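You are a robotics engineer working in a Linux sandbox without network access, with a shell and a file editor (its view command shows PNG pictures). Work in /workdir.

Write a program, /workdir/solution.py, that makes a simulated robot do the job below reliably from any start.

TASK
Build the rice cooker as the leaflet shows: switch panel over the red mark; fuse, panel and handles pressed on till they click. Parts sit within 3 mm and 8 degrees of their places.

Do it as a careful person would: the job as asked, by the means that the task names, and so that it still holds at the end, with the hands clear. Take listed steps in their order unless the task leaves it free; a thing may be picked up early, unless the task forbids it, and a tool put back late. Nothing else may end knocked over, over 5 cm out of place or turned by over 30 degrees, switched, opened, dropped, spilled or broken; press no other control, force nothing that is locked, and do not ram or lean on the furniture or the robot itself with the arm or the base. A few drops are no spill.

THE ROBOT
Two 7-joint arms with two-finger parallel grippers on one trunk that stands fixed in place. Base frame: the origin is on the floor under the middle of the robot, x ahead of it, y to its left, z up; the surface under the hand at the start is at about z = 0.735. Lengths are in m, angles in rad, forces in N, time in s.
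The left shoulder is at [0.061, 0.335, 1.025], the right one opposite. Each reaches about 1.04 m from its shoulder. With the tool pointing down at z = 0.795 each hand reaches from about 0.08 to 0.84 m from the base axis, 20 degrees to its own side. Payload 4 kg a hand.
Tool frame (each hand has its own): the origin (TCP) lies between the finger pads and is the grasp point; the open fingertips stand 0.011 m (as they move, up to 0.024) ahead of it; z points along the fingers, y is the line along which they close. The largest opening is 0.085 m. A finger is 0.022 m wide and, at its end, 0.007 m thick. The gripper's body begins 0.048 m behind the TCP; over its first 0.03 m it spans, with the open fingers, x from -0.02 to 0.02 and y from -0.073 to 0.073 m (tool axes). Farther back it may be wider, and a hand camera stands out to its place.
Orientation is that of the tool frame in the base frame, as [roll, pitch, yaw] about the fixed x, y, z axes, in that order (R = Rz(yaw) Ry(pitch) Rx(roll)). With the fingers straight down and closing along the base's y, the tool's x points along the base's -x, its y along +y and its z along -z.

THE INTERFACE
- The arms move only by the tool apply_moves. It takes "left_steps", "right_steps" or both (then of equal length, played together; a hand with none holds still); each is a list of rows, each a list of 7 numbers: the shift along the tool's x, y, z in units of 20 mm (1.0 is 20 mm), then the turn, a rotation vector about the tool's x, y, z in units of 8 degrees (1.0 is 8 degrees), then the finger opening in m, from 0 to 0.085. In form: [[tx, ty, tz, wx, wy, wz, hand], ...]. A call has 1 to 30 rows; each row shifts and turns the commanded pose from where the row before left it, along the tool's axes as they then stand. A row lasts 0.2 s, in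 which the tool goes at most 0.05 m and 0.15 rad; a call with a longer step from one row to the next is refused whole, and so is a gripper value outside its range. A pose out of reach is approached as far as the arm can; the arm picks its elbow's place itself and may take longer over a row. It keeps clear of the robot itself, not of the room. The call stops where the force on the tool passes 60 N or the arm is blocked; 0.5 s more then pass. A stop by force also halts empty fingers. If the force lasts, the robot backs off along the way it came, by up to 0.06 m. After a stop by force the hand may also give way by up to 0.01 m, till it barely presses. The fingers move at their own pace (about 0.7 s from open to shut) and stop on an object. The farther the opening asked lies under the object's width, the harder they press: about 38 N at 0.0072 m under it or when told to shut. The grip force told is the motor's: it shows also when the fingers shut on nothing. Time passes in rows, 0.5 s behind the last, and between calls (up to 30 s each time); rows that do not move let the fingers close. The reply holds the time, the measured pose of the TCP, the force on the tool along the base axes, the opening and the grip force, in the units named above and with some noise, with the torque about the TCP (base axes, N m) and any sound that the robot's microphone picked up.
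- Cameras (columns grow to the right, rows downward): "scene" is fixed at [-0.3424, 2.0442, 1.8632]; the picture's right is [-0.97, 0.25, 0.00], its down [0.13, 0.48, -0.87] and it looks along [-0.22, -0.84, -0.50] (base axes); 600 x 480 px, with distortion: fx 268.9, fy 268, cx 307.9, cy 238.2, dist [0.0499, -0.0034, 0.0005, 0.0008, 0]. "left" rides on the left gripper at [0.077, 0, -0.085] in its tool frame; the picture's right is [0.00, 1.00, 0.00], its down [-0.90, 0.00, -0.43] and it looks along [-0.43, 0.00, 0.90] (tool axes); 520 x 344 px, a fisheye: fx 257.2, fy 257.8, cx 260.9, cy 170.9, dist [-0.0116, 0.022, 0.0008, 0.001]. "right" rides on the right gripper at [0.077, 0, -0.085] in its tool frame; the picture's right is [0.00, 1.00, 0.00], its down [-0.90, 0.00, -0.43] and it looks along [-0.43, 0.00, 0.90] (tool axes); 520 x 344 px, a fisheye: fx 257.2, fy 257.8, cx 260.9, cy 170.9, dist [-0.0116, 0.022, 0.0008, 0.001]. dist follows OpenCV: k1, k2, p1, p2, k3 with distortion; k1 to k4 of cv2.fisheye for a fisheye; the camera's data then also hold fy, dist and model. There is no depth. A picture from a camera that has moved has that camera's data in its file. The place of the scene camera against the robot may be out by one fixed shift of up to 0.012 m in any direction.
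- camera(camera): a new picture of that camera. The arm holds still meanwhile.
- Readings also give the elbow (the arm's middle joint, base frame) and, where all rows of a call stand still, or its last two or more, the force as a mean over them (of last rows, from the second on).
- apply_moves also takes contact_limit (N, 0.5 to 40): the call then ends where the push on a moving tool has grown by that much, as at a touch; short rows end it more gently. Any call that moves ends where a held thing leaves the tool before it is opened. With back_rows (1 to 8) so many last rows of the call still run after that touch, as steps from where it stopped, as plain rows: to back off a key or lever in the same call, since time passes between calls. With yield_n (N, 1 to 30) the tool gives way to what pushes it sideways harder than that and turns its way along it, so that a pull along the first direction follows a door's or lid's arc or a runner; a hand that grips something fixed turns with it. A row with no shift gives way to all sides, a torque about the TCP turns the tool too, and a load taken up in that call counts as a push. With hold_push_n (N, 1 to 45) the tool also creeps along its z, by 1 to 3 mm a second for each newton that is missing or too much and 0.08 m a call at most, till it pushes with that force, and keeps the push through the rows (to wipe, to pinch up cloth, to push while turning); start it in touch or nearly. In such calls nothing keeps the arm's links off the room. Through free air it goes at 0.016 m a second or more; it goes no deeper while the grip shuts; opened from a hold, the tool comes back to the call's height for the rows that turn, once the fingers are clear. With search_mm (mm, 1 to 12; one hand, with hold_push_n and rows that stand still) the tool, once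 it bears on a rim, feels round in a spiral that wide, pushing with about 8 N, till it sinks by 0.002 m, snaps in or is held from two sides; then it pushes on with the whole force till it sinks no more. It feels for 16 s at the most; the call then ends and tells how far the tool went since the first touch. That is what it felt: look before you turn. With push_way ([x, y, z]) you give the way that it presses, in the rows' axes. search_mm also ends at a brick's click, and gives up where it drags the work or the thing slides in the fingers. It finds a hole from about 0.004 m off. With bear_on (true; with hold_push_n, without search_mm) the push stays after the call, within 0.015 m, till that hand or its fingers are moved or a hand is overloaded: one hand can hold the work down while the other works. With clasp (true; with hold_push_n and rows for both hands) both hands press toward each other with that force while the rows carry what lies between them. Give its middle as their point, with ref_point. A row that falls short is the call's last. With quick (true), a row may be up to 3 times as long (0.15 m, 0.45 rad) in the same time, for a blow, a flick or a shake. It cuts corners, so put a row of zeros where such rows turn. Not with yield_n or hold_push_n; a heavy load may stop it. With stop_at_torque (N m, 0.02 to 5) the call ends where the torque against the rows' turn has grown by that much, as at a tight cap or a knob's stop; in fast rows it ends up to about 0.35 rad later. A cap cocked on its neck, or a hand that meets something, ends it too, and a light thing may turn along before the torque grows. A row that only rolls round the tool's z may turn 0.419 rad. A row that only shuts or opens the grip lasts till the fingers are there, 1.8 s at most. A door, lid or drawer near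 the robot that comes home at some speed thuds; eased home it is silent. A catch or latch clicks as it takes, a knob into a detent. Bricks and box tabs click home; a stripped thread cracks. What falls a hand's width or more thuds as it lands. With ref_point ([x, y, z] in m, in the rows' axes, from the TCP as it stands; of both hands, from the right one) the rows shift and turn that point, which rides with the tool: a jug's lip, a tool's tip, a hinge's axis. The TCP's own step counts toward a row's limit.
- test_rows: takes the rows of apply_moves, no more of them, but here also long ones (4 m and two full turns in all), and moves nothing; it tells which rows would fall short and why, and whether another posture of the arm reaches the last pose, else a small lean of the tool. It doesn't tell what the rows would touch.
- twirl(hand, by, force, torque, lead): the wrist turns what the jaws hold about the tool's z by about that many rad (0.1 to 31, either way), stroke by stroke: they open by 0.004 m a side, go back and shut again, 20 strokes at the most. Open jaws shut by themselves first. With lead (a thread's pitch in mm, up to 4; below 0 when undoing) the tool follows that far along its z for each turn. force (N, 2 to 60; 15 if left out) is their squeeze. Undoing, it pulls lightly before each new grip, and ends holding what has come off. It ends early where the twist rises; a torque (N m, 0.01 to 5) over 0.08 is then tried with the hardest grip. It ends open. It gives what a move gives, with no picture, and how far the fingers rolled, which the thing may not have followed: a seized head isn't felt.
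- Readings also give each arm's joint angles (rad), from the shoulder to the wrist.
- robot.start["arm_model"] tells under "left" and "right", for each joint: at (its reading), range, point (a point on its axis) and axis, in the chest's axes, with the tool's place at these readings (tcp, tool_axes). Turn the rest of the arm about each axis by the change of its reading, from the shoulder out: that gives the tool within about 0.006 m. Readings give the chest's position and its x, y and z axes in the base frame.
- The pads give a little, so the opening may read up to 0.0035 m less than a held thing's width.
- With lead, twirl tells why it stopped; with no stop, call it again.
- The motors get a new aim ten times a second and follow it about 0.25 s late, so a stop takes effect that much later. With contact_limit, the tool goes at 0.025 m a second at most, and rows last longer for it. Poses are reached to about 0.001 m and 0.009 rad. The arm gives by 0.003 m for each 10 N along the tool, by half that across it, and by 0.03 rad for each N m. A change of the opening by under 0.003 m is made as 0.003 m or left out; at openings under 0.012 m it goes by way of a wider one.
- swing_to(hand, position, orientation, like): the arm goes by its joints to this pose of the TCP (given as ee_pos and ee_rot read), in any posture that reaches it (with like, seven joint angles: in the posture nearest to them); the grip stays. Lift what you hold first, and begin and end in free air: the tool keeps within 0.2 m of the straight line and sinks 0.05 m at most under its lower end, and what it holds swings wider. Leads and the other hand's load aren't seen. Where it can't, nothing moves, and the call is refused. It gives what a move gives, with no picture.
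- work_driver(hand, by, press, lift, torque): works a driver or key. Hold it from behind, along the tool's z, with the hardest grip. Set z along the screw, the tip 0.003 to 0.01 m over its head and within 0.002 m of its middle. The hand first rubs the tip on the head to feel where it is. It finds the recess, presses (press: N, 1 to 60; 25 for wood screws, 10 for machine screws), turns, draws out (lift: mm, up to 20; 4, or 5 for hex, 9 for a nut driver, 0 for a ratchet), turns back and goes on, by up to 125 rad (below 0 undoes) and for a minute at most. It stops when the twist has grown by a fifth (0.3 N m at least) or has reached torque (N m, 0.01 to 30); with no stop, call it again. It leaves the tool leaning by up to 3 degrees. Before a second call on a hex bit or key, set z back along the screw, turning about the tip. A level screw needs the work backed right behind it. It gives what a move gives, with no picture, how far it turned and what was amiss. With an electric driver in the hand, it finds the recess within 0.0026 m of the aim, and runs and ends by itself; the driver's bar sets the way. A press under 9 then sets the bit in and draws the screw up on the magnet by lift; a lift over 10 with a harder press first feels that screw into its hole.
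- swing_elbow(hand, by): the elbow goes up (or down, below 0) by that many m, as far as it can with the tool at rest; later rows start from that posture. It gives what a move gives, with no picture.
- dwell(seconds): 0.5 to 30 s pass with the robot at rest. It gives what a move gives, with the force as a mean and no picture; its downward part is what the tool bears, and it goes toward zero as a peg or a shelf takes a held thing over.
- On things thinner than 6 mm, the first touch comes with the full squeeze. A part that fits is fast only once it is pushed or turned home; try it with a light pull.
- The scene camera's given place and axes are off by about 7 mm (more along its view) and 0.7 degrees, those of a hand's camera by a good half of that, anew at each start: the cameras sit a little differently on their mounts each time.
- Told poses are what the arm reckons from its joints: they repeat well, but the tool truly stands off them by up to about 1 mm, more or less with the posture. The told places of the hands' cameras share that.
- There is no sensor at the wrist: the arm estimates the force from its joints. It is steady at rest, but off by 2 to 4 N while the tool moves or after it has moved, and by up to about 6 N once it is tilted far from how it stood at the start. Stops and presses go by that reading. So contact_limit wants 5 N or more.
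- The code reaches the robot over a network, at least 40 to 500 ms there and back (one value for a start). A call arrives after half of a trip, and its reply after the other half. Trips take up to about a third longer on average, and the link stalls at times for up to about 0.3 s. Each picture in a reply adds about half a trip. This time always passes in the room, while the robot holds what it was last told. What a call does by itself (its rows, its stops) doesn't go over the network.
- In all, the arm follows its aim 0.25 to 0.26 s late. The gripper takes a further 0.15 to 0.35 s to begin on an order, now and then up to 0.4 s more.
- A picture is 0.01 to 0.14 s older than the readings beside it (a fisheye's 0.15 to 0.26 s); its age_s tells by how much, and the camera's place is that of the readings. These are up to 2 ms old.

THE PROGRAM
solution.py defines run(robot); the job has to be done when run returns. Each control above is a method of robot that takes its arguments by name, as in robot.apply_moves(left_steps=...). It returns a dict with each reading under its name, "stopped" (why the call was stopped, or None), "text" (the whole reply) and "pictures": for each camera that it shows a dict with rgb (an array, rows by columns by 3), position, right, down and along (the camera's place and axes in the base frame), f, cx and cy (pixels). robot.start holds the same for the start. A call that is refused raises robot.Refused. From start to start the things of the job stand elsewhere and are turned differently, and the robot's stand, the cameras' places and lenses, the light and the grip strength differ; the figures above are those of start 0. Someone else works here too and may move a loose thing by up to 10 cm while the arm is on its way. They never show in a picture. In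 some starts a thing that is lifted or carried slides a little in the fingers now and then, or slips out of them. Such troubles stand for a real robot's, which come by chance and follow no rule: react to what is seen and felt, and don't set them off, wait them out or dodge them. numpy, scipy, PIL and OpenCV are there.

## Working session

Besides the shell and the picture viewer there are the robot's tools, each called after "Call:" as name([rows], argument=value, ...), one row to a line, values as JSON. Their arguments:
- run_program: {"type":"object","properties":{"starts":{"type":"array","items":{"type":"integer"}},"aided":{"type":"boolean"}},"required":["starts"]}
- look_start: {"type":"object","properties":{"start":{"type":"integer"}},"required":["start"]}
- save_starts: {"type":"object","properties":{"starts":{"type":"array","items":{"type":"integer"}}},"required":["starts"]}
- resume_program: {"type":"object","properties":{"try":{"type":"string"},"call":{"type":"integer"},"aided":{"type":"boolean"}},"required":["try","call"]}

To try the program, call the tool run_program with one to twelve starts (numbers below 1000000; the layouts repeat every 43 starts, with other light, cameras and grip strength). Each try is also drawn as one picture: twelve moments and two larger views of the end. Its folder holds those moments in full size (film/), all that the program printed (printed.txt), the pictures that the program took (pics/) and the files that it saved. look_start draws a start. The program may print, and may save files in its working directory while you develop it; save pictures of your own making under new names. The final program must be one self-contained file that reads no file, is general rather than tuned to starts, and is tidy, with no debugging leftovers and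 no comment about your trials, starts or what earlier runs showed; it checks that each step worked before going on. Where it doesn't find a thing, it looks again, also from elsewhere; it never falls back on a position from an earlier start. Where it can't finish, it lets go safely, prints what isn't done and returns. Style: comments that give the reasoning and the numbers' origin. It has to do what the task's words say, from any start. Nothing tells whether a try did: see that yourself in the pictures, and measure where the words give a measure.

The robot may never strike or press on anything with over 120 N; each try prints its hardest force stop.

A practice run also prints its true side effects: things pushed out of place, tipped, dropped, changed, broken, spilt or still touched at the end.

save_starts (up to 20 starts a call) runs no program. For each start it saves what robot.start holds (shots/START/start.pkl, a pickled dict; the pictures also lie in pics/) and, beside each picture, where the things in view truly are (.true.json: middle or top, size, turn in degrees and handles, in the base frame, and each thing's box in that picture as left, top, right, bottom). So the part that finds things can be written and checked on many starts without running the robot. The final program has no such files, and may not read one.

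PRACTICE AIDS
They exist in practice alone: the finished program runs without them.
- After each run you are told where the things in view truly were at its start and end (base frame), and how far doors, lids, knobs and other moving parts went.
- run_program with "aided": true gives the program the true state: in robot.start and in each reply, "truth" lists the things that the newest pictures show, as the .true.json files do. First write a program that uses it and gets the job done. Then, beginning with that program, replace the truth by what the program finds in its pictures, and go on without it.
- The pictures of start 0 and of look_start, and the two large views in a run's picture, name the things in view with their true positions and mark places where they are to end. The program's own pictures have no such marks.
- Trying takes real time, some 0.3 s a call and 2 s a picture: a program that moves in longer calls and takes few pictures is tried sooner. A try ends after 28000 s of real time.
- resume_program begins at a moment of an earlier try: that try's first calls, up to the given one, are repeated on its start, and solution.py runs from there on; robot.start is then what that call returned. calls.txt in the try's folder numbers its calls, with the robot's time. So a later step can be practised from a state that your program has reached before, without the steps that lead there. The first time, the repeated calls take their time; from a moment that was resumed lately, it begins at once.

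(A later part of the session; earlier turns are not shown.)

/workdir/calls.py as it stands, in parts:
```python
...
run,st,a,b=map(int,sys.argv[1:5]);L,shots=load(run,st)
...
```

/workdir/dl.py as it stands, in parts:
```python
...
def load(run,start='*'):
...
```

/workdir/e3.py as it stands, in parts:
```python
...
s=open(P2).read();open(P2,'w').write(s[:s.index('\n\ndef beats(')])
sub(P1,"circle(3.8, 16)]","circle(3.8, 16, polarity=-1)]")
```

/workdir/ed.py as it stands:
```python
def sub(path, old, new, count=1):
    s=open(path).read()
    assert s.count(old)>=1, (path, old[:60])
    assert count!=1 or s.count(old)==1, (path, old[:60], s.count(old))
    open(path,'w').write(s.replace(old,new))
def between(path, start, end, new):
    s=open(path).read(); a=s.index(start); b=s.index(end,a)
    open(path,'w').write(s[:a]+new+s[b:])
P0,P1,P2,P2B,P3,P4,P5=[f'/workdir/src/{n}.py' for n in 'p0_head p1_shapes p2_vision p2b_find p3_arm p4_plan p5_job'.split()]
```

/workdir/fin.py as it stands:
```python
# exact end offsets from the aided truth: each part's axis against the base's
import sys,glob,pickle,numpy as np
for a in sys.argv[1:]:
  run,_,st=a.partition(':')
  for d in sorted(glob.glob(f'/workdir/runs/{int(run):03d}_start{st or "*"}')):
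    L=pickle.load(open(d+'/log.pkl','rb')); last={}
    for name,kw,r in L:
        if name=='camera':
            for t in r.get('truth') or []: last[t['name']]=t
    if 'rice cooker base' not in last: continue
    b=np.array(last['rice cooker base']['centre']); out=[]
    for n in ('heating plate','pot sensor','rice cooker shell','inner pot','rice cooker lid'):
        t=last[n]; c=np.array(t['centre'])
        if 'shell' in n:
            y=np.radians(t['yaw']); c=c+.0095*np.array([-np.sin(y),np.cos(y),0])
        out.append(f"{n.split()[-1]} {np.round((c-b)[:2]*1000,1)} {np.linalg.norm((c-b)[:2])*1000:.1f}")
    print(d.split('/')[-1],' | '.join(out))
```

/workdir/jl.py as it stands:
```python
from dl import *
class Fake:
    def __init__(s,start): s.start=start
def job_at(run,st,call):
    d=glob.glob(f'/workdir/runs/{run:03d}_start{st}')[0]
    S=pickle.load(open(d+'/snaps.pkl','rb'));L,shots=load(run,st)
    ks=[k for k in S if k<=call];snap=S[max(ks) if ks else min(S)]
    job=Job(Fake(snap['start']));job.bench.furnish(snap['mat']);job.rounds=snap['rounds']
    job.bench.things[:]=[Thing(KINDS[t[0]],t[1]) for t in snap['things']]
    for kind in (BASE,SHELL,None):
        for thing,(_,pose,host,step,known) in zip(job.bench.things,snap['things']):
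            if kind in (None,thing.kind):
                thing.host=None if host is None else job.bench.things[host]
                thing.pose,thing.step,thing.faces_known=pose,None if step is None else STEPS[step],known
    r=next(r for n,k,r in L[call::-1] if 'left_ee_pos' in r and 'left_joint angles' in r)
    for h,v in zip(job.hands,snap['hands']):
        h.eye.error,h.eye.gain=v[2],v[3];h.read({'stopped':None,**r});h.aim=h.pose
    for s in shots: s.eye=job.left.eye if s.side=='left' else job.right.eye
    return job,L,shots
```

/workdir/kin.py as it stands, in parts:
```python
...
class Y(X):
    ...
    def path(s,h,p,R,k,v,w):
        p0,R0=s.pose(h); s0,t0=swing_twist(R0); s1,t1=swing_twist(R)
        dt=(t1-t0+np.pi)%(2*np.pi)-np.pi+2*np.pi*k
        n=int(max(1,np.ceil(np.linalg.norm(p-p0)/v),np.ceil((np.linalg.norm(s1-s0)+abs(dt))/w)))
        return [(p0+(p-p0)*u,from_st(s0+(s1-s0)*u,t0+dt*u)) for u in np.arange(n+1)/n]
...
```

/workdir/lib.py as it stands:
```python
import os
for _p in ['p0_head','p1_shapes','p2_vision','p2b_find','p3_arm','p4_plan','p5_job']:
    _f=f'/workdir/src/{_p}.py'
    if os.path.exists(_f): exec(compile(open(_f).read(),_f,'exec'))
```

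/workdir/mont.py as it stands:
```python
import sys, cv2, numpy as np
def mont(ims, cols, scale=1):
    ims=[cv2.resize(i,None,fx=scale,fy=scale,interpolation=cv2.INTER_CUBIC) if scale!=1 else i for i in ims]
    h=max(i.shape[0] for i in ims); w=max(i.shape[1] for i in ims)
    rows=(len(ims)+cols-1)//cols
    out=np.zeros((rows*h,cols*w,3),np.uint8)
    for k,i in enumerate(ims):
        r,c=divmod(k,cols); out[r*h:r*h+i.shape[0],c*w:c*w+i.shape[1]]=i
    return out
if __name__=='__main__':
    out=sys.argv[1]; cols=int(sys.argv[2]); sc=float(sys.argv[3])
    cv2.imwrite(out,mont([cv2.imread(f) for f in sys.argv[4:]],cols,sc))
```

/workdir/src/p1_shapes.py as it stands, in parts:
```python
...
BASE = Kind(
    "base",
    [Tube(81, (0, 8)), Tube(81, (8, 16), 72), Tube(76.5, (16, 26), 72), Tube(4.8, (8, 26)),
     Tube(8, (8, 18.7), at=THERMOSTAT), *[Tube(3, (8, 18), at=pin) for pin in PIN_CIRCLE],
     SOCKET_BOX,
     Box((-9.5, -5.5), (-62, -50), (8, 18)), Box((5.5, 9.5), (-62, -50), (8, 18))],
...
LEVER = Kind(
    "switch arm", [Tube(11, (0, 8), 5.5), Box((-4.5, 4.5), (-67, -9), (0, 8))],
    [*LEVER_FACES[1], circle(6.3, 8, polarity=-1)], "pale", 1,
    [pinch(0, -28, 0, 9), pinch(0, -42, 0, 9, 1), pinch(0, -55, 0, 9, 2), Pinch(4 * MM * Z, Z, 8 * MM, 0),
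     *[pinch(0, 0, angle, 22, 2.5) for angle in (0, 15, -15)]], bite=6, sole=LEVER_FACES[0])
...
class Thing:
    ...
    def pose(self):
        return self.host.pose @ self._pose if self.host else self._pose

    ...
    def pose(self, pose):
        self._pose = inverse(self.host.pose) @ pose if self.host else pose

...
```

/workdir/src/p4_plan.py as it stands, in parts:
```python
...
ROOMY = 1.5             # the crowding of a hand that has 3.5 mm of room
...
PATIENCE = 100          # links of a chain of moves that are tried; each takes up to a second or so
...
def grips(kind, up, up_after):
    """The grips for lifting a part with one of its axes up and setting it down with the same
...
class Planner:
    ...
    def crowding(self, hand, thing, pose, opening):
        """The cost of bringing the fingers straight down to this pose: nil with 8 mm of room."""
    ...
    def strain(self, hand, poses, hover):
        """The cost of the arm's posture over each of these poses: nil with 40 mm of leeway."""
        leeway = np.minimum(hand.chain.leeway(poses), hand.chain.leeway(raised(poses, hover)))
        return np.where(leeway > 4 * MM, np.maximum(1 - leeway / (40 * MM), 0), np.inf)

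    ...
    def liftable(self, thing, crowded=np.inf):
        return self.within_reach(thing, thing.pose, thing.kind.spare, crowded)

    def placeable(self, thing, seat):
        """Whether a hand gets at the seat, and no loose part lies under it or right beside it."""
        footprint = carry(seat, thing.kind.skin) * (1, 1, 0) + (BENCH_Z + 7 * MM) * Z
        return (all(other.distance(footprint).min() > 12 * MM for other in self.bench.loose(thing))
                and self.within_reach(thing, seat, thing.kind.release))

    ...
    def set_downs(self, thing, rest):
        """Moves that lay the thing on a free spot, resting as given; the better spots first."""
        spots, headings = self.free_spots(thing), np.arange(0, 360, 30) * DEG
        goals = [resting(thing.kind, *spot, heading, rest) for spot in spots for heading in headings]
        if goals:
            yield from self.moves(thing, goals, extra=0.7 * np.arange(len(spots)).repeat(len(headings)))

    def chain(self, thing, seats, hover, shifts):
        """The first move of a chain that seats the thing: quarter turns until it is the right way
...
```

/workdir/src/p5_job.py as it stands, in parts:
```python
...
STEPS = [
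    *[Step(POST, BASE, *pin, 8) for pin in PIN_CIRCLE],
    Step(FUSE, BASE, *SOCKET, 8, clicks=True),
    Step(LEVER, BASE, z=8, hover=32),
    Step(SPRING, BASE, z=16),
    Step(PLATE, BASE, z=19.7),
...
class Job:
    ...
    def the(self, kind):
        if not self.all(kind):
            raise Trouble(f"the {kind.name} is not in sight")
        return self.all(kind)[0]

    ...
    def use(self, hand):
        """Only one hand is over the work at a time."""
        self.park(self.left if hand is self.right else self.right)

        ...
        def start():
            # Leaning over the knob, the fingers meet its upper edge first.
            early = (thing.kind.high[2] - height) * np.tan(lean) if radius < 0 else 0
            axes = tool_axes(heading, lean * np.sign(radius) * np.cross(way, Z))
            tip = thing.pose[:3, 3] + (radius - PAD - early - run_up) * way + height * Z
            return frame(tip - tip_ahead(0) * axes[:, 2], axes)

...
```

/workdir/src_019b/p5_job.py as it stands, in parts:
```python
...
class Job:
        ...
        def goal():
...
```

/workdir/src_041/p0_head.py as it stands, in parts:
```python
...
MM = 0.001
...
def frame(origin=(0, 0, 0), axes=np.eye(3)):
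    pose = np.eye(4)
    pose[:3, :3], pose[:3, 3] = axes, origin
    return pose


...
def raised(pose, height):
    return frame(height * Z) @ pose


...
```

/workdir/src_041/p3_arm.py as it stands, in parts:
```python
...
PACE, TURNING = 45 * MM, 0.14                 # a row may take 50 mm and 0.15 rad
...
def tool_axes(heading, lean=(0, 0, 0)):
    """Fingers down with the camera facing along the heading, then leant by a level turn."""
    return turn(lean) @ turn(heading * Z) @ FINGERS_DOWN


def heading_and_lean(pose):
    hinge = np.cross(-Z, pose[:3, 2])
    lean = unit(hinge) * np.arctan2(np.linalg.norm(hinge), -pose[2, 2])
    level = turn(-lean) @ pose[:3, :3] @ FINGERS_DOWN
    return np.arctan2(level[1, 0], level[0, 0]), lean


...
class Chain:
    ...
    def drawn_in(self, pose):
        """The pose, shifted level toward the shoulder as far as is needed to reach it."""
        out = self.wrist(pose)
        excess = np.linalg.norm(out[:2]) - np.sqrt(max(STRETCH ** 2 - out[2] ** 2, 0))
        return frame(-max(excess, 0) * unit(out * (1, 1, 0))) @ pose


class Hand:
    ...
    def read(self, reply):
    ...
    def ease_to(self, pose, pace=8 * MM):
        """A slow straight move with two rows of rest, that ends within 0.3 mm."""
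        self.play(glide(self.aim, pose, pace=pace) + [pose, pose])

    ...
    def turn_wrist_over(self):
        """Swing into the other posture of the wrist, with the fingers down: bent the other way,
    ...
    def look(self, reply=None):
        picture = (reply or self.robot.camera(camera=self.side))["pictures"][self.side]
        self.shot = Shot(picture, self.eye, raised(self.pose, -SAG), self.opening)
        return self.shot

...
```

```bash
cd /workdir && python calls.py 45 286 182 215; cat src/p3_arm.py; cat > t97.py <<'EOF'
from jl import *
job,L,shots=job_at(45,286,183)
for t in job.bench.things: print(t.kind.name,np.round(t.middle*1000))
ims=[cv2.resize(s.rgb[...,::-1],None,fx=1.2,fy=1.2) for s in shots if s.call>183][:4]
cv2.imwrite('v/a.png',mont(ims,2))
EOF
python t97.py
```

```text
182 l 2 sum [ 0. -0.  0.]   [ 628.7 -151.1  777.5] F [ 0.7  0.1 -0.5] op 18.0 0  
183 l 8 sum [ 16.   -0.  -42.1]   [ 628.1 -150.8  818.5] F [ 0.4  0.  -1. ] op 18.0 0  
184 l 2 sum [-0.  0.  0.]   [ 628.  -150.6  818. ] F [ 0.4 -0.1 -0.9] op 85.2 0  
185 l 1 sum [0 0 0]   [ 628.1 -150.8  818.3] F [ 0.8 -1.2  0.1] op 85.2 0  
186 r 1 sum [0 0 0]   [ 395.4 -354.4  904.6] F [0.4 1.  1. ] op 85.2 0  
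187 l 2 sum [ 20.1  -0.1 -53. ]   [ 628.1 -150.4  874. ] F [-0.2 -1.1 -0.4] op 85.2 0  
188 l 26 sum [-143.3 -341.4 -135.1]   [420.9 415.2 905.6] F [ 0.7 -0.1  0.4] op 85.2 0  
189 r 9 sum [-255.9 -193.8   33.9]   [ 683.5 -186.7  879.7] F [-2.2  0.4  1.4] op 0.0 32  
190 camera []
191 r 1 sum [ 0.1 -0.1 -0.1] lim  [ 683.2 -186.4  880.2] F [-1.7  0.9  1.6] op 0.0 33  
192 r 3 sum [ 0.5 -0.9  0.3]   [ 683.7 -188.2  880.9] F [-0.6  0.3  0.8] op 0.0 33  
193 camera []
194 r 18 sum [  0.1   0.3 120.1]   [ 705.5 -210.   764.4] F [0.1 2.1 1.2] op 0.0 33  
195 r 7 sum [-58.1   0.3   1.3] lim  [ 749.9 -172.6  764.5] F [-1.6  2.3 -0.3] op 0.0 32  
196 r 17 sum [   0.    0. -120.]   [ 728.9 -150.4  880.4] F [-2.6  3.1 -1.5] op 0.0 32  
197 camera []
198 camera []
199 l 1 sum [0 0 0]   [421.2 415.2 905.7] F [ 1.8  0.2 -0.4] op 85.2 0  
200 r 1 sum [0 0 0]   [ 728.3 -150.4  881.2] F [-2.6  2.  -2.7] op 0.0 32  
201 r 1 sum [0 0 0]   [ 728.  -150.4  880.8] F [-1.7  1.5 -1.1] op 0.0 32  
202 r 1 sum [0 0 0]   [ 728.1 -150.3  880.8] F [-2.1  1.4 -1.3] op 0.0 33  
203 r 1 sum [0 0 0]   [ 728.  -150.3  880.8] F [-2.   1.4 -1.2] op 0.0 32  
204 camera []
205 camera []
206 r 1 sum [0 0 0]   [ 728.  -150.3  880.8] F [-1.9  1.4 -1.2] op 0.0 32  
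207 r 1 sum [0 0 0]   [ 728.1 -150.3  880.8] F [-1.9  1.4 -1.4] op 0.0 32  
208 r 1 sum [0 0 0]   [ 728.1 -150.3  880.8] F [-2.1  1.4 -1.3] op 0.0 32  
209 camera []
210 camera []
211 r 1 sum [0 0 0]   [ 728.1 -150.3  880.8] F [-1.9  1.5 -1.2] op 0.0 32  
212 r 1 sum [0 0 0]   [ 728.  -150.3  880.8] F [-1.9  1.4 -1.2] op 0.0 32  
213 r 1 sum [0 0 0]   [ 728.1 -150.3  880.8] F [-2.   1.5 -1.2] op 0.0 32  
214 camera []
215 camera []


# ---------------------------------------------------------------- arms

OPEN = 85 * MM
STRETCH = 0.725         # shoulder to wrist: 10 mm short of a straight arm
FOLDED = 0.315          # the same with the elbow 0.2 rad short of its limit
PACE, TURNING = 45 * MM, 0.14                 # a row may take 50 mm and 0.15 rad
TOUCH = 6               # N: the least contact that the arm tells from its own motion
SPRINGINESS = 0.7 * MM  # for each newton: read off as a push is taken back step by step
SAG = 0.85 * MM         # the cameras' heights show the tool this much under its reading
FINGERS_DOWN = np.diag([-1.0, 1, -1])


def tool_axes(heading, lean=(0, 0, 0)):
    """Fingers down with the camera facing along the heading, then leant by a level turn."""
    return turn(lean) @ turn(heading * Z) @ FINGERS_DOWN


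def heading_and_lean(pose):
    hinge = np.cross(-Z, pose[:3, 2])
    lean = unit(hinge) * np.arctan2(np.linalg.norm(hinge), -pose[2, 2])
    level = turn(-lean) @ pose[:3, :3] @ FINGERS_DOWN
    return np.arctan2(level[1, 0], level[0, 0]), lean


def glide(start, end, laps=0, pace=PACE):
    """Poses, one a row, on the straight line; laps adds whole turns to the shortest turn."""
    (heading, lean), (last_heading, last_lean) = heading_and_lean(start), heading_and_lean(end)
    swing = (last_heading - heading + np.pi) % (2 * np.pi) - np.pi + 2 * np.pi * laps
    shift, tip = end[:3, 3] - start[:3, 3], last_lean - lean
    count = 1 + int(max(np.linalg.norm(shift) / pace, (abs(swing) + np.linalg.norm(tip)) / TURNING))
    return [frame(start[:3, 3] + share * shift, tool_axes(heading + share * swing, lean + share * tip))
            for share in np.arange(1, count + 1) / count]


class Chain:
    """The joints of one arm, from the robot's own model of it."""

    def __init__(self, model, chest):
        self.zero, self.limits = np.array(model["at"]), np.array(model["range"])
        self.axes = unit(np.array(model["axis"]) @ chest[:3, :3].T)
        self.points = carry(chest, np.array(model["point"]))
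        self.tool = chest @ frame(
            model["tcp"], Rotation.from_matrix(np.transpose(model["tool_axes"])).as_matrix())
        self.shoulder = self.points[1]
        self.upper_arm, self.forearm = np.linalg.norm(self.points[[3, 5]] - self.points[[1, 3]], axis=1)

    def forward(self, angles):
        """The tool's pose, and a point and the direction of each joint's axis."""
        rotation, shift, points, axes = np.eye(3), np.zeros(3), [], []
        for axis, point, change in zip(self.axes, self.points, angles - self.zero):
            points.append(rotation @ point + shift)
            axes.append(rotation @ axis)
            rotation = rotation @ turn(axis * change)
            shift = points[-1] - rotation @ point
        return frame(shift, rotation) @ self.tool, np.array(points), np.array(axes)

    def follow(self, angles, poses, spare):
        """The joint angles and elbow places on the way through these poses, or None where a
        joint gets nearer to its limit than spare. Like the robot, it moves the joints least."""
        # A straight wrist loses a way of turning, so it keeps to the side that it is bent to.
        limits = self.limits.copy()
        limits[5, int(angles[5] < 0)] = 0
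        least = np.minimum(limits[:, 0] + spare, angles - 0.01)
        most = np.maximum(limits[:, 1] - spare, angles + 0.01)
        elbows = []
        for pose in poses:
            for _ in range(2):
                tool, points, axes = self.forward(angles)
                miss = np.r_[pose[:3, 3] - tool[:3, 3],
                             cv2.Rodrigues(pose[:3, :3] @ tool[:3, :3].T)[0][:, 0]]
                rates = np.c_[np.cross(axes, tool[:3, 3] - points), axes]
                angles = angles + rates @ np.linalg.solve(rates.T @ rates + 1e-4 * np.eye(6), miss)
            if np.any(angles < least) or np.any(angles > most):
                return None
            elbows.append(points[3])
        return angles, np.array(elbows)

    def wrist(self, poses):
        """The way from the shoulder to the wrist."""
        return poses[..., :3, 3] - WRIST * poses[..., :3, 2] - self.shoulder

    def leeway(self, poses):
        """How far the arm, elbow up, is from too straight or too folded at each of these poses.
        The wrist's bend has to lie between 0.3 and 1.85 rad; a radian of it counts as 0.15 m."""
        along, length = unit(self.wrist(poses)), np.linalg.norm(self.wrist(poses), axis=-1)
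        droop = np.arccos(np.clip((self.forearm ** 2 + length ** 2 - self.upper_arm ** 2)
                                  / (2 * self.forearm * length), -1, 1))[..., None]
        forearm = np.cos(droop) * along - np.sin(droop) * unit(Z - along * along[..., 2:])
        bend = np.arccos(np.clip((forearm * poses[..., :3, 2]).sum(-1), -1, 1))
        margins = STRETCH - length, length - FOLDED, 0.15 * (bend - 0.3), 0.15 * (1.85 - bend)
        return np.min(margins, axis=0)

    def drawn_in(self, pose):
        """The pose, shifted level toward the shoulder as far as is needed to reach it."""
        out = self.wrist(pose)
        excess = np.linalg.norm(out[:2]) - np.sqrt(max(STRETCH ** 2 - out[2] ** 2, 0))
        return frame(-max(excess, 0) * unit(out * (1, 1, 0))) @ pose


class Hand:
    """One arm with its gripper and camera."""

    def __init__(self, robot, side):
        self.robot, self.side, self.eye = robot, side, Eye()
        start = robot.start
        self.chain = Chain(start["arm_model"][side],
                           frame(start["chest position"], np.transpose(start["chest axes"])))
        # What it carries, that thing's pose in the tool, its width there, and where it was taken.
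        self.load = self.hold = self.width = self.origin = None
        self.clicked = False
        self.read(start)
        self.aim, self.asked = self.pose, OPEN
        self.look(start)

    def read(self, reply):
        def own(name):
            return np.array(reply[f"{self.side}_{name}"])

        self.pose = frame(own("ee_pos"), Rotation.from_euler("xyz", own("ee_rot")).as_matrix())
        self.angles, self.opening = own("joint angles"), float(own("opening"))
        self.stopped = reply["stopped"]
        self.clicked |= any(sound in reply.get("heard", "") for sound in ("snap", "click"))
        if self.load:
            self.load.pose = self.pose @ self.hold

    def _send(self, poses, **options):
        """One call that goes through the poses, one a row."""
        rows = []
        for before, after in zip([self.aim] + poses, poses):
            step = inverse(before) @ after
            rows.append([*(step[:3, 3] / (20 * MM)).tolist(),
                         *(turn_vector(step[:3, :3]) / (8 * DEG)).tolist(), float(self.asked)])
        self.read(self.robot.apply_moves(**{f"{self.side}_steps": rows}, **options))
        self.aim = self.pose if self.stopped else poses[-1]
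        if self.load and not self.holds():                # a grip that has given way may take again
            self.opening = float(self.robot.dwell(seconds=2)[f"{self.side}_opening"])
        if self.load and not self.holds():
            raise Trouble(f"the {self.load.kind.name} has slipped out of the fingers")

    def holds(self):
        """Whether the fingers stand as far apart as their load is wide, less what the pads give."""
        return abs(self.opening - self.width) < 3 * MM

    def play(self, poses, feeling=False):
        """Go through the poses in free air; feeling, it goes slowly and stops at a light touch."""
        for first in range(0, len(poses), 30):
            self._send(poses[first:first + 30], **{"contact_limit": 2 * TOUCH} if feeling else {})
            if self.stopped:
                raise Trouble(f"the {self.side} hand was {self.stopped}")
            # Rows count from the commanded pose, which the arm trails by up to 0.5 mm. So the
            # aim is kept by reckoning, and only drawn toward the readings.
            trail = self.pose[:3, 3] - self.aim[:3, 3]
            trust = 1 if feeling or np.linalg.norm(trail) > 1.5 * MM else 0.25
            twist = turn_vector(self.pose[:3, :3] @ self.aim[:3, :3].T)
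            self.aim = nudged(self.aim, trust * np.r_[trail, twist], np.eye(3), self.aim[:3, 3])

    def ease_to(self, pose, pace=8 * MM):
        """A slow straight move with two rows of rest, that ends within 0.3 mm."""
        self.play(glide(self.aim, pose, pace=pace) + [pose, pose])

    def sink_to(self, height, pace):
        """Go straight down to this height, or to the first touch; it ends without pressing.
        Feeling moves come out up to 5 % long or short, so each stretch starts from the reading."""
        line = self.aim
        while True:
            poses = glide(self.aim, raised(line, height - line[2, 3]), pace=pace)
            self._send(poses[:30], contact_limit=TOUCH)
            self.aim = raised(line, self.pose[2, 3] - line[2, 3])
            if self.stopped:
                return
            if len(poses) <= 30:
                break
        if self.pose[2, 3] > height + MM:
            self._send([raised(self.aim, self.pose[2, 3] - height - 0.5 * MM)])
            self.aim = raised(line, self.pose[2, 3] - line[2, 3])

    def push(self, force, goal):
        """Press straight down with this force and, once it bears, shift the aim level to the goal.
        The push lasts after the call: the aim then lies under the tool by the arm's give."""
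        aside = (goal - self.aim)[:3, 3] * (1, 1, 0)
        poses = [frame(share * aside) @ self.aim for share in np.clip(np.arange(-1, 9) / 4, 0, 1)]
        self._send(poses, hold_push_n=force, push_way=(-self.aim[2, :3]).tolist())
        if not self.stopped:
            self.aim = raised(self.aim, self.pose[2, 3] - force * SPRINGINESS - self.aim[2, 3])

    def grip(self, opening):
        self.asked = np.clip(opening, 0, OPEN)
        self._send([self.aim] * 2)

    def lift_elbow(self, allowed=60 * MM):
        """The elbow creeps sideways from move to move; at its highest it is clear of the wall."""
        elbow, wrist = self.chain.forward(self.angles)[1][[3, 5]] - self.chain.shoulder
        if abs(elbow @ unit(np.cross(wrist, Z))) > allowed:
            self.read(self.robot.swing_elbow(hand=self.side, by=0.2))
            self.aim = self.pose

    def turn_wrist_over(self):
        """Swing into the other posture of the wrist, with the fingers down: bent the other way,
        and with the joints on either side of the bend half a turn on."""
        like = self.angles.copy()
        like[4:] = like[4:] * (1, -1, 1) - np.sign(like[4:]) * (np.pi, 0, np.pi)
        axes = Rotation.from_matrix(tool_axes(heading_and_lean(self.aim)[0]))
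        self.read(self.robot.swing_to(hand=self.side, position=self.aim[:3, 3].tolist(),
                                      orientation=axes.as_euler("xyz").tolist(), like=like.tolist()))
        self.aim = self.pose

    def look(self, reply=None):
        picture = (reply or self.robot.camera(camera=self.side))["pictures"][self.side]
        self.shot = Shot(picture, self.eye, raised(self.pose, -SAG), self.opening)
        return self.shot

    def imagine(self, tool):
        """The camera as it would stand at another pose, to tell what would be in sight there."""
        return Shot(self.shot.picture, self.eye, tool, OPEN)
shell [700. 131. 785.]
base [ 607. -122.  748.]
inner pot [ 621. -352.  780.]
lid [ 334. -278.  756.]
heating plate [404. 209. 744.]
switch panel [ 817. -386.  743.]
thermal fuse [480.  75. 743.]
switch arm [ 730. -197.  739.]
side handle [ 475. -147.  743.]
side handle [399.  20. 743.]
pot sensor [ 758. -260.  743.]
sensor spring [610.  -5. 741.]
ceramic post [586. -85. 754.]
ceramic post [ 649. -122.  754.]
ceramic post [ 586. -158.  754.]
```

View /workdir/v/a.png

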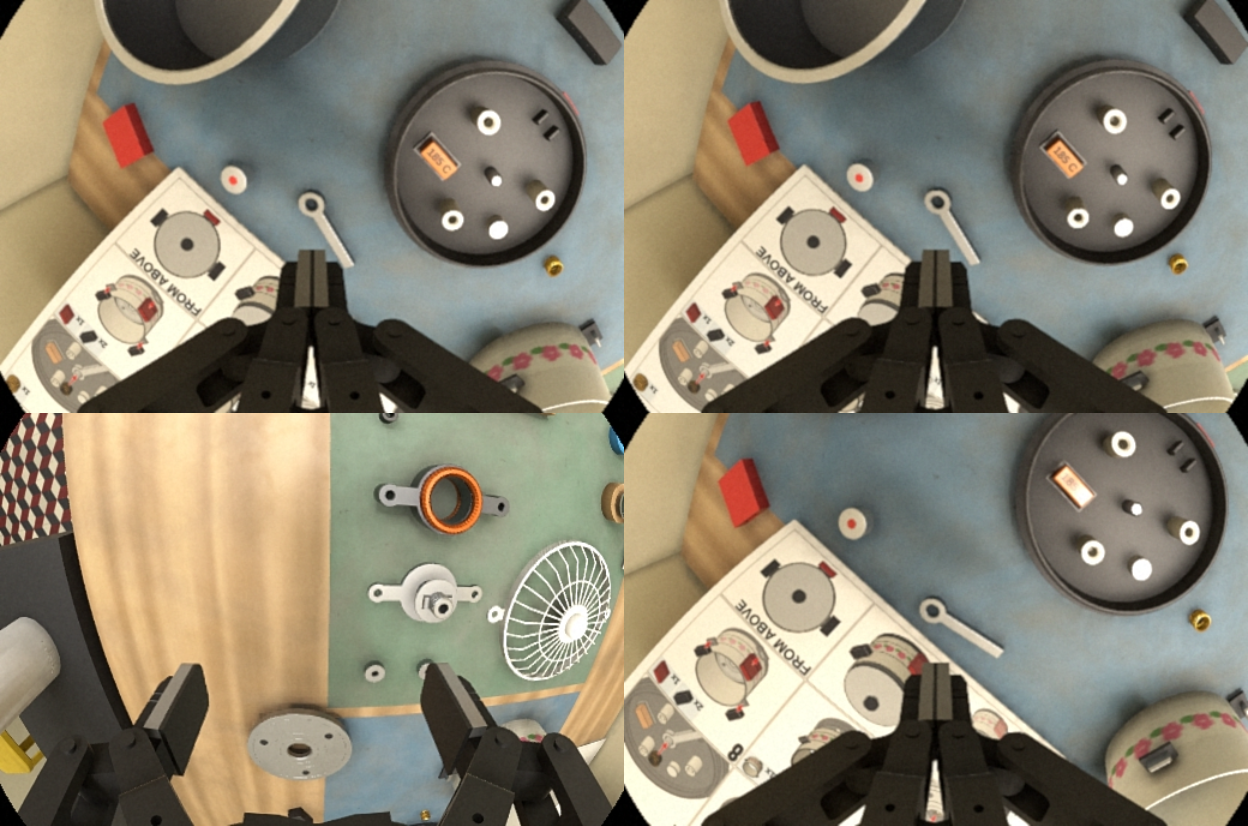

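```bash
cd /workdir && cat > t98.py <<'EOF'
from jl import *
job,L,shots=job_at(45,286,186)
th=job.the(LEVER); P=job.planner; base=job.the(BASE)
for h in job.hands: print(h.side,np.round(h.angles,2),np.round(h.aim[:3,3]*1000),np.round(h.chain.limits,2).tolist())
step=STEPS[4]; seats=[base.pose@step.seat]
print('placeable',P.placeable(th,seats[0]),'liftable',P.liftable(th),P.liftable(th,ROOMY))
for shifts in range(3):
    P.patience=PATIENCE;t=time.time(); print(shifts,P.chain(th,seats,step.hover,shifts) is not None,P.patience,time.time()-t)
M=list(itertools.islice(P.set_downs(th,np.eye(3)),14)); print(len(M))
for m in M: print(m.hand.side,np.round(m.goal[:3,3]*1000),round(np.degrees(np.arctan2(m.goal[1,0],m.goal[0,0]))))
print('seat grips')
for g in grips(LEVER,(0,0,1),(0,0,1)):
    for h in job.hands:
        p=seats[0]@g.pose; s=P.strain(h,p,step.hover); c=P.crowding(h,th,p,g.width+6*MM)
        if s<np.inf and c<np.inf: print(h.side,np.round(p[:3,3]*1000),np.round(np.degrees(heading_and_lean(p)[0])),np.round(np.degrees(heading_and_lean(p)[1])),round(float(s),2),round(c,2))
EOF
python t98.py
```

```text
left [ 0.47  1.15 -0.36  0.76  0.03  1.04  0.98] [ 628. -151.  818.] [[-3.05, 3.05], [-2.2, 2.2], [-3.05, 3.05], [0.03, 2.53], [-3.05, 3.05], [-2.04, 2.04], [-3.05, 3.05]]
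right [-3.02 -0.27 -2.82  2.07 -0.11  0.82 -1.3 ] [ 395. -354.  905.] [[-3.05, 3.05], [-2.2, 2.2], [-3.05, 3.05], [0.03, 2.53], [-3.05, 3.05], [-2.04, 2.04], [-3.05, 3.05]]
placeable True liftable True True
0 False 99 0.5915961265563965
1 False 99 2.877765417098999
2 False 99 2.8928894996643066
0
seat grips
left [ 579. -121.  769.] -180.0 [ 0. -0.  0.] 0.25 0.0
right [ 579. -121.  769.] -180.0 [ 0. -0.  0.] 0.0 0.0
left [ 576. -121.  771.] -180.0 [ 0. -7.  0.] 0.0 0.0
right [ 576. -121.  771.] -180.0 [ 0. -7.  0.] 0.0 0.0
right [ 582. -121.  771.] -180.0 [-0.  7.  0.] 0.0 0.0
left [ 573. -121.  771.] -180.0 [  0. -14.   0.] 0.0 0.0
right [ 573. -121.  771.] -180.0 [  0. -14.   0.] 0.46 0.0
right [ 584. -121.  771.] -180.0 [-0. 14.  0.] 0.0 0.0
left [ 579. -121.  769.] 0.0 [ 0. -0.  0.] 0.25 0.0
right [ 579. -121.  769.] 0.0 [ 0. -0.  0.] 0.0 0.0
right [ 582. -121.  771.] 0.0 [-0.  7.  0.] 0.0 0.0
left [ 576. -121.  771.] 0.0 [ 0. -7.  0.] 0.0 0.0
right [ 576. -121.  771.] 0.0 [ 0. -7.  0.] 0.0 0.0
right [ 584. -121.  771.] 0.0 [-0. 14.  0.] 0.0 0.0
left [ 573. -121.  771.] 0.0 [  0. -14.   0.] 0.0 0.0
right [ 573. -121.  771.] 0.0 [  0. -14.   0.] 0.46 0.0
left [ 607. -121.  769.] -180.0 [ 0. -0.  0.] 0.77 1.69
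right [ 607. -121.  769.] -180.0 [ 0. -0.  0.] 0.0 1.69
left [ 604. -121.  770.] -180.0 [ 0. -7.  0.] 0.01 0.9
right [ 604. -121.  770.] -180.0 [ 0. -7.  0.] 0.0 0.9
right [ 610. -121.  770.] -180.0 [-0.  7.  0.] 0.0 1.62
left [ 601. -121.  771.] -180.0 [  0. -14.   0.] 0.0 0.89
right [ 601. -121.  771.] -180.0 [  0. -14.   0.] 0.26 0.89
right [ 612. -121.  771.] -180.0 [-0. 14.  0.] 0.0 1.55
left [ 607. -121.  769.] 0.0 [ 0. -0.  0.] 0.77 1.69
right [ 607. -121.  769.] 0.0 [ 0. -0.  0.] 0.0 1.69
right [ 610. -121.  770.] 0.0 [-0.  7.  0.] 0.0 1.62
left [ 604. -121.  770.] 0.0 [ 0. -7.  0.] 0.01 0.9
right [ 604. -121.  770.] 0.0 [ 0. -7.  0.] 0.0 0.9
right [ 612. -121.  771.] 0.0 [-0. 14.  0.] 0.0 1.55
left [ 601. -121.  771.] 0.0 [  0. -14.   0.] 0.0 0.89
right [ 601. -121.  771.] 0.0 [  0. -14.   0.] 0.26 0.89
left [ 607. -121.  769.] -165.0 [ 0. -0.  0.] 0.77 1.08
right [ 607. -121.  769.] -165.0 [ 0. -0.  0.] 0.0 1.08
left [ 604. -122.  770.] -165.0 [ 2. -7.  0.] 0.21 0.79
right [ 604. -122.  770.] -165.0 [ 2. -7.  0.] 0.0 0.79
right [ 609. -120.  770.] -165.0 [-2.  7.  0.] 0.0 1.06
left [ 602. -122.  771.] -165.0 [  4. -14.   0.] 0.0 0.66
right [ 602. -122.  771.] -165.0 [  4. -14.   0.] 0.41 0.66
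right [ 612. -120.  771.] -165.0 [-4. 14.  0.] 0.0 1.09
left [ 607. -121.  769.] 15.0 [ 0. -0.  0.] 0.77 1.08
right [ 607. -121.  769.] 15.0 [ 0. -0.  0.] 0.0 1.08
right [ 609. -120.  770.] 15.0 [-2.  7.  0.] 0.0 1.06
left [ 604. -122.  770.] 15.0 [ 2. -7.  0.] 0.21 0.79
right [ 604. -122.  770.] 15.0 [ 2. -7.  0.] 0.0 0.79
right [ 612. -120.  771.] 15.0 [-4. 14.  0.] 0.0 1.09
left [ 602. -122.  771.] 15.0 [  4. -14.   0.] 0.0 0.66
right [ 602. -122.  771.] 15.0 [  4. -14.   0.] 0.41 0.66
left [ 607. -121.  769.] 165.0 [ 0. -0.  0.] 0.77 0.2
right [ 607. -121.  769.] 165.0 [ 0. -0.  0.] 0.0 0.2
left [ 604. -120.  770.] 165.0 [-2. -7.  0.] 0.0 0.19
right [ 604. -120.  770.] 165.0 [-2. -7.  0.] 0.0 0.19
right [ 609. -122.  770.] 165.0 [ 2.  7. -0.] 0.0 0.0
left [ 602. -120.  771.] 165.0 [ -4. -14.   0.] 0.0 0.15
right [ 602. -120.  771.] 165.0 [ -4. -14.   0.] 0.0 0.15
right [ 612. -122.  771.] 165.0 [ 4. 14. -0.] 0.0 0.0
left [ 607. -121.  769.] -15.0 [ 0. -0.  0.] 0.77 0.2
right [ 607. -121.  769.] -15.0 [ 0. -0.  0.] 0.0 0.2
right [ 609. -122.  770.] -15.0 [ 2.  7. -0.] 0.0 0.0
left [ 604. -120.  770.] -15.0 [-2. -7.  0.] 0.0 0.19
right [ 604. -120.  770.] -15.0 [-2. -7.  0.] 0.0 0.19
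right [ 612. -122.  771.] -15.0 [ 4. 14. -0.] 0.0 0.0
left [ 602. -120.  771.] -15.0 [ -4. -14.   0.] 0.0 0.15
right [ 602. -120.  771.] -15.0 [ -4. -14.   0.] 0.0 0.15
```

```bash
cd /workdir && cat > t99.py <<'EOF'
from dl import *
import re,sys
L=pickle.load(open('runs/045_start286/log.pkl','rb'))
prev=None
for i,(n,k,r) in enumerate(L[:200]):
    if 'right_joint angles' in r:
        a=np.array(r['right_joint angles'])
        if prev is None or np.abs(a-prev).max()>.15: print(i,n,np.round(a,2),np.round(np.array(r['right_ee_pos'])*1000),np.round(np.array(r['right_elbow'])*1000))
        prev=a
out=[]
for d in sorted(glob.glob('runs/03[1-7]_*')+glob.glob('runs/04[25]_*')):
    L=pickle.load(open(d+'/log.pkl','rb'))
    for s in('left','right'):
        A=np.array([r[s+'_joint angles'] for n,k,r in L if s+'_joint angles' in r])
        if A[:,1].min()<0.12 or np.abs(A[:,[0,2]]).max()>2: print(d,s,A[:,1].min().round(2),np.abs(A[:,[0,2]]).max(0).round(2))
EOF
python t99.py
```

```text
0 start [-1.83 -0.59 -1.19  1.93 -0.55  1.47 -2.38] [ 341. -308. 1027.] [ 111.  -97. 1372.]
3 swing_elbow [-1.56 -0.17 -1.41  1.93 -0.18  1.24 -2.93] [ 341. -308. 1027.] [  48. -254. 1439.]
4 apply_moves [-2.54 -0.45 -2.27  1.67 -0.36  1.2  -1.22] [ 481. -305.  975.] [ 205. -211. 1402.]
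6 swing_elbow [-2.85 -0.36 -2.74  1.68 -0.15  1.13 -1.42] [ 480. -305.  975.] [ 197. -270. 1418.]
7 apply_moves [-2.58 -0.85 -2.56  0.87 -0.42  1.53 -1.7 ] [ 630. -105.  974.] [ 320. -148. 1301.]
9 swing_elbow [-2.75 -0.8  -3.01  0.88 -0.09  1.46 -1.86] [ 630. -105.  974.] [ 332. -199. 1318.]
11 apply_moves [-2.62 -0.41 -2.41  1.68 -0.29  1.16 -1.29] [ 480. -305.  975.] [ 200. -231. 1409.]
13 swing_elbow [-2.74 -0.38 -2.6   1.68 -0.21  1.14 -1.37] [ 480. -305.  975.] [ 198. -253. 1415.]
14 apply_moves [-2.56 -0.85 -2.5   0.87 -0.47  1.54 -1.67] [ 630. -104.  976.] [ 318. -142. 1299.]
16 swing_elbow [-2.71 -0.8  -2.91  0.88 -0.17  1.47 -1.82] [ 630. -105.  976.] [ 328. -188. 1317.]
19 apply_moves [-2.51 -0.61 -2.54  1.33 -0.34  1.31 -0.03] [ 550. -155.  975.] [ 246. -172. 1368.]
22 swing_elbow [-2.69 -0.56 -2.88  1.33 -0.15  1.26 -0.18] [ 550. -155.  975.] [ 256. -216. 1380.]
24 apply_moves [-2.79 -0.76 -2.45  1.09 -0.45  1.44  1.83] [ 631. -285.  974.] [ 328. -213. 1328.]
26 apply_moves [-2.3  -0.79 -1.55  2.04 -0.84  1.26 -0.47] [ 395. -360.  906.] [ 255.  -96. 1316.]
35 swing_elbow [-2.71 -0.33 -2.4   2.05 -0.29  0.86 -1.09] [ 395. -361.  906.] [ 181. -256. 1421.]
37 apply_moves [-2.22 -0.86 -2.51  1.22 -0.49  1.22 -1.86] [520.  23. 875.] [ 241.  -65. 1298.]
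49 apply_moves [-2.59 -1.01 -2.56  1.08 -0.52  1.18 -1.58] [ 648. -120.  817.] [ 355. -127. 1246.]
60 swing_elbow [-2.71 -0.97 -2.85  1.07 -0.26  1.14 -1.73] [ 649. -121.  819.] [ 368. -169. 1262.]
61 swing_elbow [-2.8  -0.95 -3.05  1.08 -0.09  1.12 -1.83] [ 649. -121.  820.] [ 377. -197. 1268.]
62 apply_moves [-2.72 -0.91 -2.85  1.01 -0.24  1.26 -1.74] [ 649. -120.  875.] [ 355. -177. 1283.]
63 apply_moves [-2.66 -0.34 -2.35  2.06 -0.32  0.86 -1.08] [ 395. -354.  905.] [ 181. -248. 1420.]
87 swing_elbow [-2.79 -0.3  -2.54  2.06 -0.23  0.84 -1.18] [ 396. -354.  905.] [ 177. -270. 1425.]
186 swing_elbow [-3.02 -0.27 -2.82  2.07 -0.11  0.82 -1.3 ] [ 395. -354.  905.] [ 172. -298. 1429.]
189 apply_moves [-2.49 -0.96 -2.33  1.12 -0.47  1.12 -2.42] [ 684. -187.  880.] [ 326. -107. 1263.]
194 apply_moves [-2.57 -1.12 -2.41  1.16 -0.55  0.9  -2.36] [ 706. -210.  764.] [ 370. -109. 1205.]
195 apply_moves [-2.61 -1.24 -2.38  0.84 -0.56  1.09 -2.48] [ 750. -173.  764.] [ 395. -112. 1159.]
196 apply_moves [-2.56 -1.07 -2.35  0.81 -0.49  1.28 -2.52] [ 729. -150.  880.] [ 362. -112. 1222.]Traceback (most recent call last):
  File "/workdir/t99.py", line 12, in <module>
    L=pickle.load(open(d+'/log.pkl','rb'))
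                  ~~~~^^^^^^^^^^^^^^^^^^^
FileNotFoundError: [Errno 2] No such file or directory: 'runs/033_start20/log.pkl'
```

```bash
cd /workdir && cat > t99.py <<'EOF'
from dl import *
import re,sys,os
S={}
for d in sorted(glob.glob('runs/0[2-9]?_*')):
    if not os.path.exists(d+'/log.pkl'): continue
    L=pickle.load(open(d+'/log.pkl','rb'))
    if L[0][2].get('time_s',0)>0: continue
    st=int(d.split('start')[1])
    for s in('left','right'):
        A=np.array([r[s+'_joint angles'] for n,k,r in L if s+'_joint angles' in r])
        S[st,s]=(A[0],A[:,1].min(),np.abs(A).max(0),d)
for f in glob.glob('shots/*/start.pkl'):
    st=int(f.split('/')[1]); r=pickle.load(open(f,'rb'))
    for s in('left','right'): S.setdefault((st,s),(np.array(r[s+'_joint angles']),9,np.zeros(7),''))
print(len(S)//2)
for (st,s),(a,m,mx,d) in sorted(S.items()):
    if a[1]<0.1 or a[5]<0 or m<0.1 or mx[[0,2,4]].max()>2: print(st,st%43,s,np.round(a,2),round(m,2),mx.round(1),d)
EOF
python t99.py
```

```text
134
32 32 left [ 0.62  0.49 -0.03  1.39  0.01  1.27  2.49] 0.4 [1.3 1.3 1.1 1.9 2.2 1.8 2.8] runs/036_start32
264 6 left [ 0.08  0.59 -0.59  1.33  0.32  1.32  2.48] 0.32 [1.3 1.2 1.1 2.1 3.1 1.7 2.5] runs/037_start264
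286 28 right [-1.83 -0.59 -1.19  1.93 -0.55  1.47 -2.38] -1.24 [3.1 1.2 3.  2.1 0.8 1.5 2.9] runs/045_start286
```

```bash
cd /workdir && cat > e35.py <<'EOF'
from ed import *
between(P3, '''    def turn_wrist_over(self):''', '''    def look(self, reply=None):''', '''    def plain_posture(self):
        """Shoulder and wrist can each be bent the other way, with the joints on either side of the
        bend half a turn on. Of these postures, the one that keeps them far from their limits."""
        angles = self.angles.copy()
        shoulder, wrist = angles[:3], angles[4:]
        for joints, twisted in ((shoulder, np.abs(shoulder[::2]).sum() > np.pi), (wrist, wrist[1] < 0)):
            if twisted:
                joints[:] = joints * (1, -1, 1) - np.sign(joints) * (np.pi, 0, np.pi)
        return angles

    def untwist(self):
        """Swing into the plain posture, with the fingers down."""
        axes = Rotation.from_matrix(tool_axes(heading_and_lean(self.aim)[0]))
        self.read(self.robot.swing_to(hand=self.side, position=self.aim[:3, 3].tolist(),
                                      orientation=axes.as_euler("xyz").tolist(),
                                      like=self.plain_posture().tolist()))
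        self.aim = self.pose

''')
between(P5, '''        """Bring an empty arm into its best posture.''', '''            print("  limber"''', '''        """Bring an empty arm into its best posture. A twisted one is swung back high before the
        trunk and far from the wall, because the tool may stray by 0.2 m meanwhile."""
        if np.any(hand.plain_posture() != hand.angles):
            self.use(hand)
            high = frame(hand.chain.shoulder * (1, 0.4, 1) + 0.36 * X, hand.aim[:3, :3])
            hand.ease_to(hand.chain.drawn_in(raised(hand.aim, high[2, 3] - hand.aim[2, 3])), PACE)
            hand.ease_to(high, PACE)
            hand.untwist()
''')
EOF
python e35.py; sh b.sh; grep -n "def limber" -A14 src/p5_job.py
```

```text
101:    def limber(self, hand):
102-        """Bring an empty arm into its best posture. A twisted one is swung back high before the
103-        trunk and far from the wall, because the tool may stray by 0.2 m meanwhile."""
104-        if np.any(hand.plain_posture() != hand.angles):
105-            self.use(hand)
106-            high = frame(hand.chain.shoulder * (1, 0.4, 1) + 0.36 * X, hand.aim[:3, :3])
107-            hand.ease_to(hand.chain.drawn_in(raised(hand.aim, high[2, 3] - hand.aim[2, 3])), PACE)
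108-            hand.ease_to(high, PACE)
109-            hand.untwist()
110-            print("  limber", np.round(hand.angles, 2))  #dev
111-        hand.lift_elbow()
112-
113-    def approach(self, hand, goal, opening):
114-        """Bring an empty hand down to the goal, after a look from above, and take a picture.
115-        It feels its way down, since someone may have put something there unseen."""
```

Call:
run_program(starts=[286,264], aided=true)

```text
start 286: the program ran to its end; ended at 1476 s after 777 calls; force stops 0; side effects: none; picture: runs/046_start286/film.png
truly, at the start (base frame, m): rice cooker base middle [0.606, -0.121, 0.748], turned -90.0 degrees; ceramic post middle [0.525, 0.065, 0.746], turned 121.0 degrees; ceramic post middle [0.519, 0.024, 0.746], turned 53.0 degrees; ceramic post middle [0.381, -0.17, 0.746], turned -124.0 degrees; switch arm middle [0.739, -0.17, 0.739], turned 162.0 degrees; sensor spring middle [0.61, -0.003, 0.741], turned 96.0 degrees; heating plate middle [0.404, 0.209, 0.745], turned 69.0 degrees; pot sensor middle [0.759, -0.26, 0.743], turned 166.0 degrees; rice cooker shell middle [0.691, 0.131, 0.785], turned -91.0 degrees; inner pot middle [0.622, -0.353, 0.78], turned -98.0 degrees; rice cooker lid middle [0.333, -0.279, 0.756], turned 4.0 degrees; thermal fuse middle [0.513, 0.122, 0.741], turned -9.0 degrees; switch panel middle [0.818, -0.386, 0.743], turned -29.0 degrees; side handle middle [0.399, 0.02, 0.744], turned -155.0 degrees; side handle middle [0.476, -0.147, 0.744], turned -174.0 degrees; steel thumb nut middle [0.48, 0.313, 0.741], turned -90.0 degrees
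truly, at the end (base frame, m): rice cooker base middle [0.607, -0.121, 0.748], turned -90.0 degrees; switch arm middle [0.579, -0.121, 0.747], turned -90.0 degrees; heating plate middle [0.608, -0.121, 0.764], turned 30.0 degrees; pot sensor middle [0.609, -0.121, 0.771], turned 163.0 degrees; rice cooker shell middle [0.598, -0.12, 0.801], turned -89.0 degrees; rice cooker lid middle [0.607, -0.121, 0.877], turned -10.0 degrees; switch panel middle [0.516, -0.121, 0.787], turned -89.0 degrees; side handle middle [0.606, -0.026, 0.83], turned -89.0 degrees; side handle middle [0.609, -0.215, 0.83], turned -89.0 degrees; motor end bell middle [0.525, 0.393, 0.754], turned 0.0 degrees; motor stator middle [0.525, 0.478, 0.753], turned 0.0 degrees; steel thumb nut middle [0.48, 0.313, 0.741], turned -90.0 degrees; spacer sleeve middle [0.48, 0.543, 0.741], turned -90.0 degrees; steel thumb nut middle [0.535, 0.313, 0.741], turned -90.0 degrees; front fan guard middle [0.7, 0.371, 0.754], turned 0.0 degrees; motor rotor middle [0.755, 0.508, 0.8], turned -90.0 degrees
end 777 1476 left 0

start 264: the program ran to its end; ended at 1426 s after 781 calls; force stops 0; side effects: none; picture: runs/046_start264/film.png
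truly, at the start (base frame, m): rice cooker base middle [0.614, -0.105, 0.748], turned -90.0 degrees; ceramic post middle [0.508, -0.083, 0.746], turned 165.0 degrees; ceramic post middle [0.388, -0.126, 0.746], turned -87.0 degrees; ceramic post middle [0.734, -0.249, 0.746], turned 50.0 degrees; switch arm middle [0.477, -0.192, 0.739], turned -114.0 degrees; sensor spring middle [0.408, -0.022, 0.741], turned -162.0 degrees; heating plate middle [0.474, 0.191, 0.745], turned 12.0 degrees; rice cooker shell middle [0.679, 0.161, 0.785], turned -86.0 degrees; inner pot middle [0.687, -0.376, 0.78], turned -97.0 degrees; rice cooker lid middle [0.427, -0.351, 0.756], turned 137.0 degrees; thermal fuse middle [0.615, 0.018, 0.741], turned 176.0 degrees; switch panel middle [0.681, -0.244, 0.743], turned 167.0 degrees; side handle middle [0.458, 0.05, 0.744], turned 78.0 degrees; side handle middle [0.603, -0.24, 0.744], turned 120.0 degrees; steel thumb nut middle [0.535, 0.313, 0.741], turned -90.0 degrees; steel thumb nut middle [0.48, 0.313, 0.741], turned -90.0 degrees
truly, at the end (base frame, m): rice cooker base middle [0.615, -0.105, 0.748], turned -90.0 degrees; heating plate middle [0.616, -0.104, 0.764], turned 30.0 degrees; pot sensor middle [0.617, -0.104, 0.771], turned 14.0 degrees; rice cooker shell middle [0.607, -0.104, 0.801], turned -91.0 degrees; inner pot middle [0.616, -0.104, 0.818], turned -98.0 degrees; rice cooker lid middle [0.616, -0.105, 0.877], turned 136.0 degrees; switch panel middle [0.525, -0.103, 0.787], turned -91.0 degrees; side handle middle [0.617, -0.01, 0.83], turned 90.0 degrees; motor end bell middle [0.525, 0.393, 0.754], turned 0.0 degrees; motor stator middle [0.525, 0.478, 0.753], turned 0.0 degrees; front fan guard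 middle [0.7, 0.371, 0.754], turned 0.0 degrees; motor rotor middle [0.755, 0.508, 0.8], turned -90.0 degrees; guard cap middle [0.755, 0.581, 0.742], turned -90.0 degrees
end 781 1426 left 0
```

```bash
cd /workdir && python fin.py 46; grep -h "limber\|looking again" runs/046_*/dev.txt
```

```text
046_start264 plate [1. 1.] 1.4 | sensor [2. 1.] 2.2 | shell [1.5 0.8] 1.7 | pot [1. 1.] 1.4 | lid [1. 0.] 1.0
046_start286 plate [1. 0.] 1.0 | sensor [2. 0.] 2.0 | shell [0.5 1.2] 1.3 | pot [1. 0.] 1.0 | lid [0. 0.] 0.0
  limber [-0.11  0.38 -0.85  1.6   0.29  1.29 -1.31]
  limber [ 1.11  0.31  0.81  1.65 -0.23  1.28 -1.83]
no grip could bring the switch panel to its seat; looking again
```

Call:
save_starts(starts=[1032,1033,1034,1035,1036,1037,1038,1039,1040,1041,1042,1043,1044,1045,1046,1047,1048,1049,1050,1051])

```text
shots/1032: start.pkl, pics/000_scene.true.json, pics/000_right.true.json, pics/000_left.true.json
shots/1033: start.pkl, pics/000_scene.true.json, pics/000_right.true.json, pics/000_left.true.json
shots/1034: start.pkl, pics/000_scene.true.json, pics/000_right.true.json, pics/000_left.true.json
shots/1035: start.pkl, pics/000_scene.true.json, pics/000_right.true.json, pics/000_left.true.json
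shots/1036: start.pkl, pics/000_scene.true.json, pics/000_right.true.json, pics/000_left.true.json
shots/1037: start.pkl, pics/000_scene.true.json, pics/000_right.true.json, pics/000_left.true.json
shots/1038: start.pkl, pics/000_scene.true.json, pics/000_right.true.json, pics/000_left.true.json
shots/1039: start.pkl, pics/000_scene.true.json, pics/000_right.true.json, pics/000_left.true.json
shots/1040: start.pkl, pics/000_scene.true.json, pics/000_right.true.json, pics/000_left.true.json
shots/1041: start.pkl, pics/000_scene.true.json, pics/000_right.true.json, pics/000_left.true.json
shots/1042: start.pkl, pics/000_scene.true.json, pics/000_right.true.json, pics/000_left.true.json
shots/1043: start.pkl, pics/000_scene.true.json, pics/000_right.true.json, pics/000_left.true.json
shots/1044: start.pkl, pics/000_scene.true.json, pics/000_right.true.json, pics/000_left.true.json
shots/1045: start.pkl, pics/000_scene.true.json, pics/000_right.true.json, pics/000_left.true.json
shots/1046: start.pkl, pics/000_scene.true.json, pics/000_right.true.json, pics/000_left.true.json
shots/1047: start.pkl, pics/000_scene.true.json, pics/000_right.true.json, pics/000_left.true.json
shots/1048: start.pkl, pics/000_scene.true.json, pics/000_right.true.json, pics/000_left.true.json
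shots/1049: start.pkl, pics/000_scene.true.json, pics/000_right.true.json, pics/000_left.true.json
shots/1050: start.pkl, pics/000_scene.true.json, pics/000_right.true.json, pics/000_left.true.json
shots/1051: start.pkl, pics/000_scene.true.json, pics/000_right.true.json, pics/000_left.true.json
```

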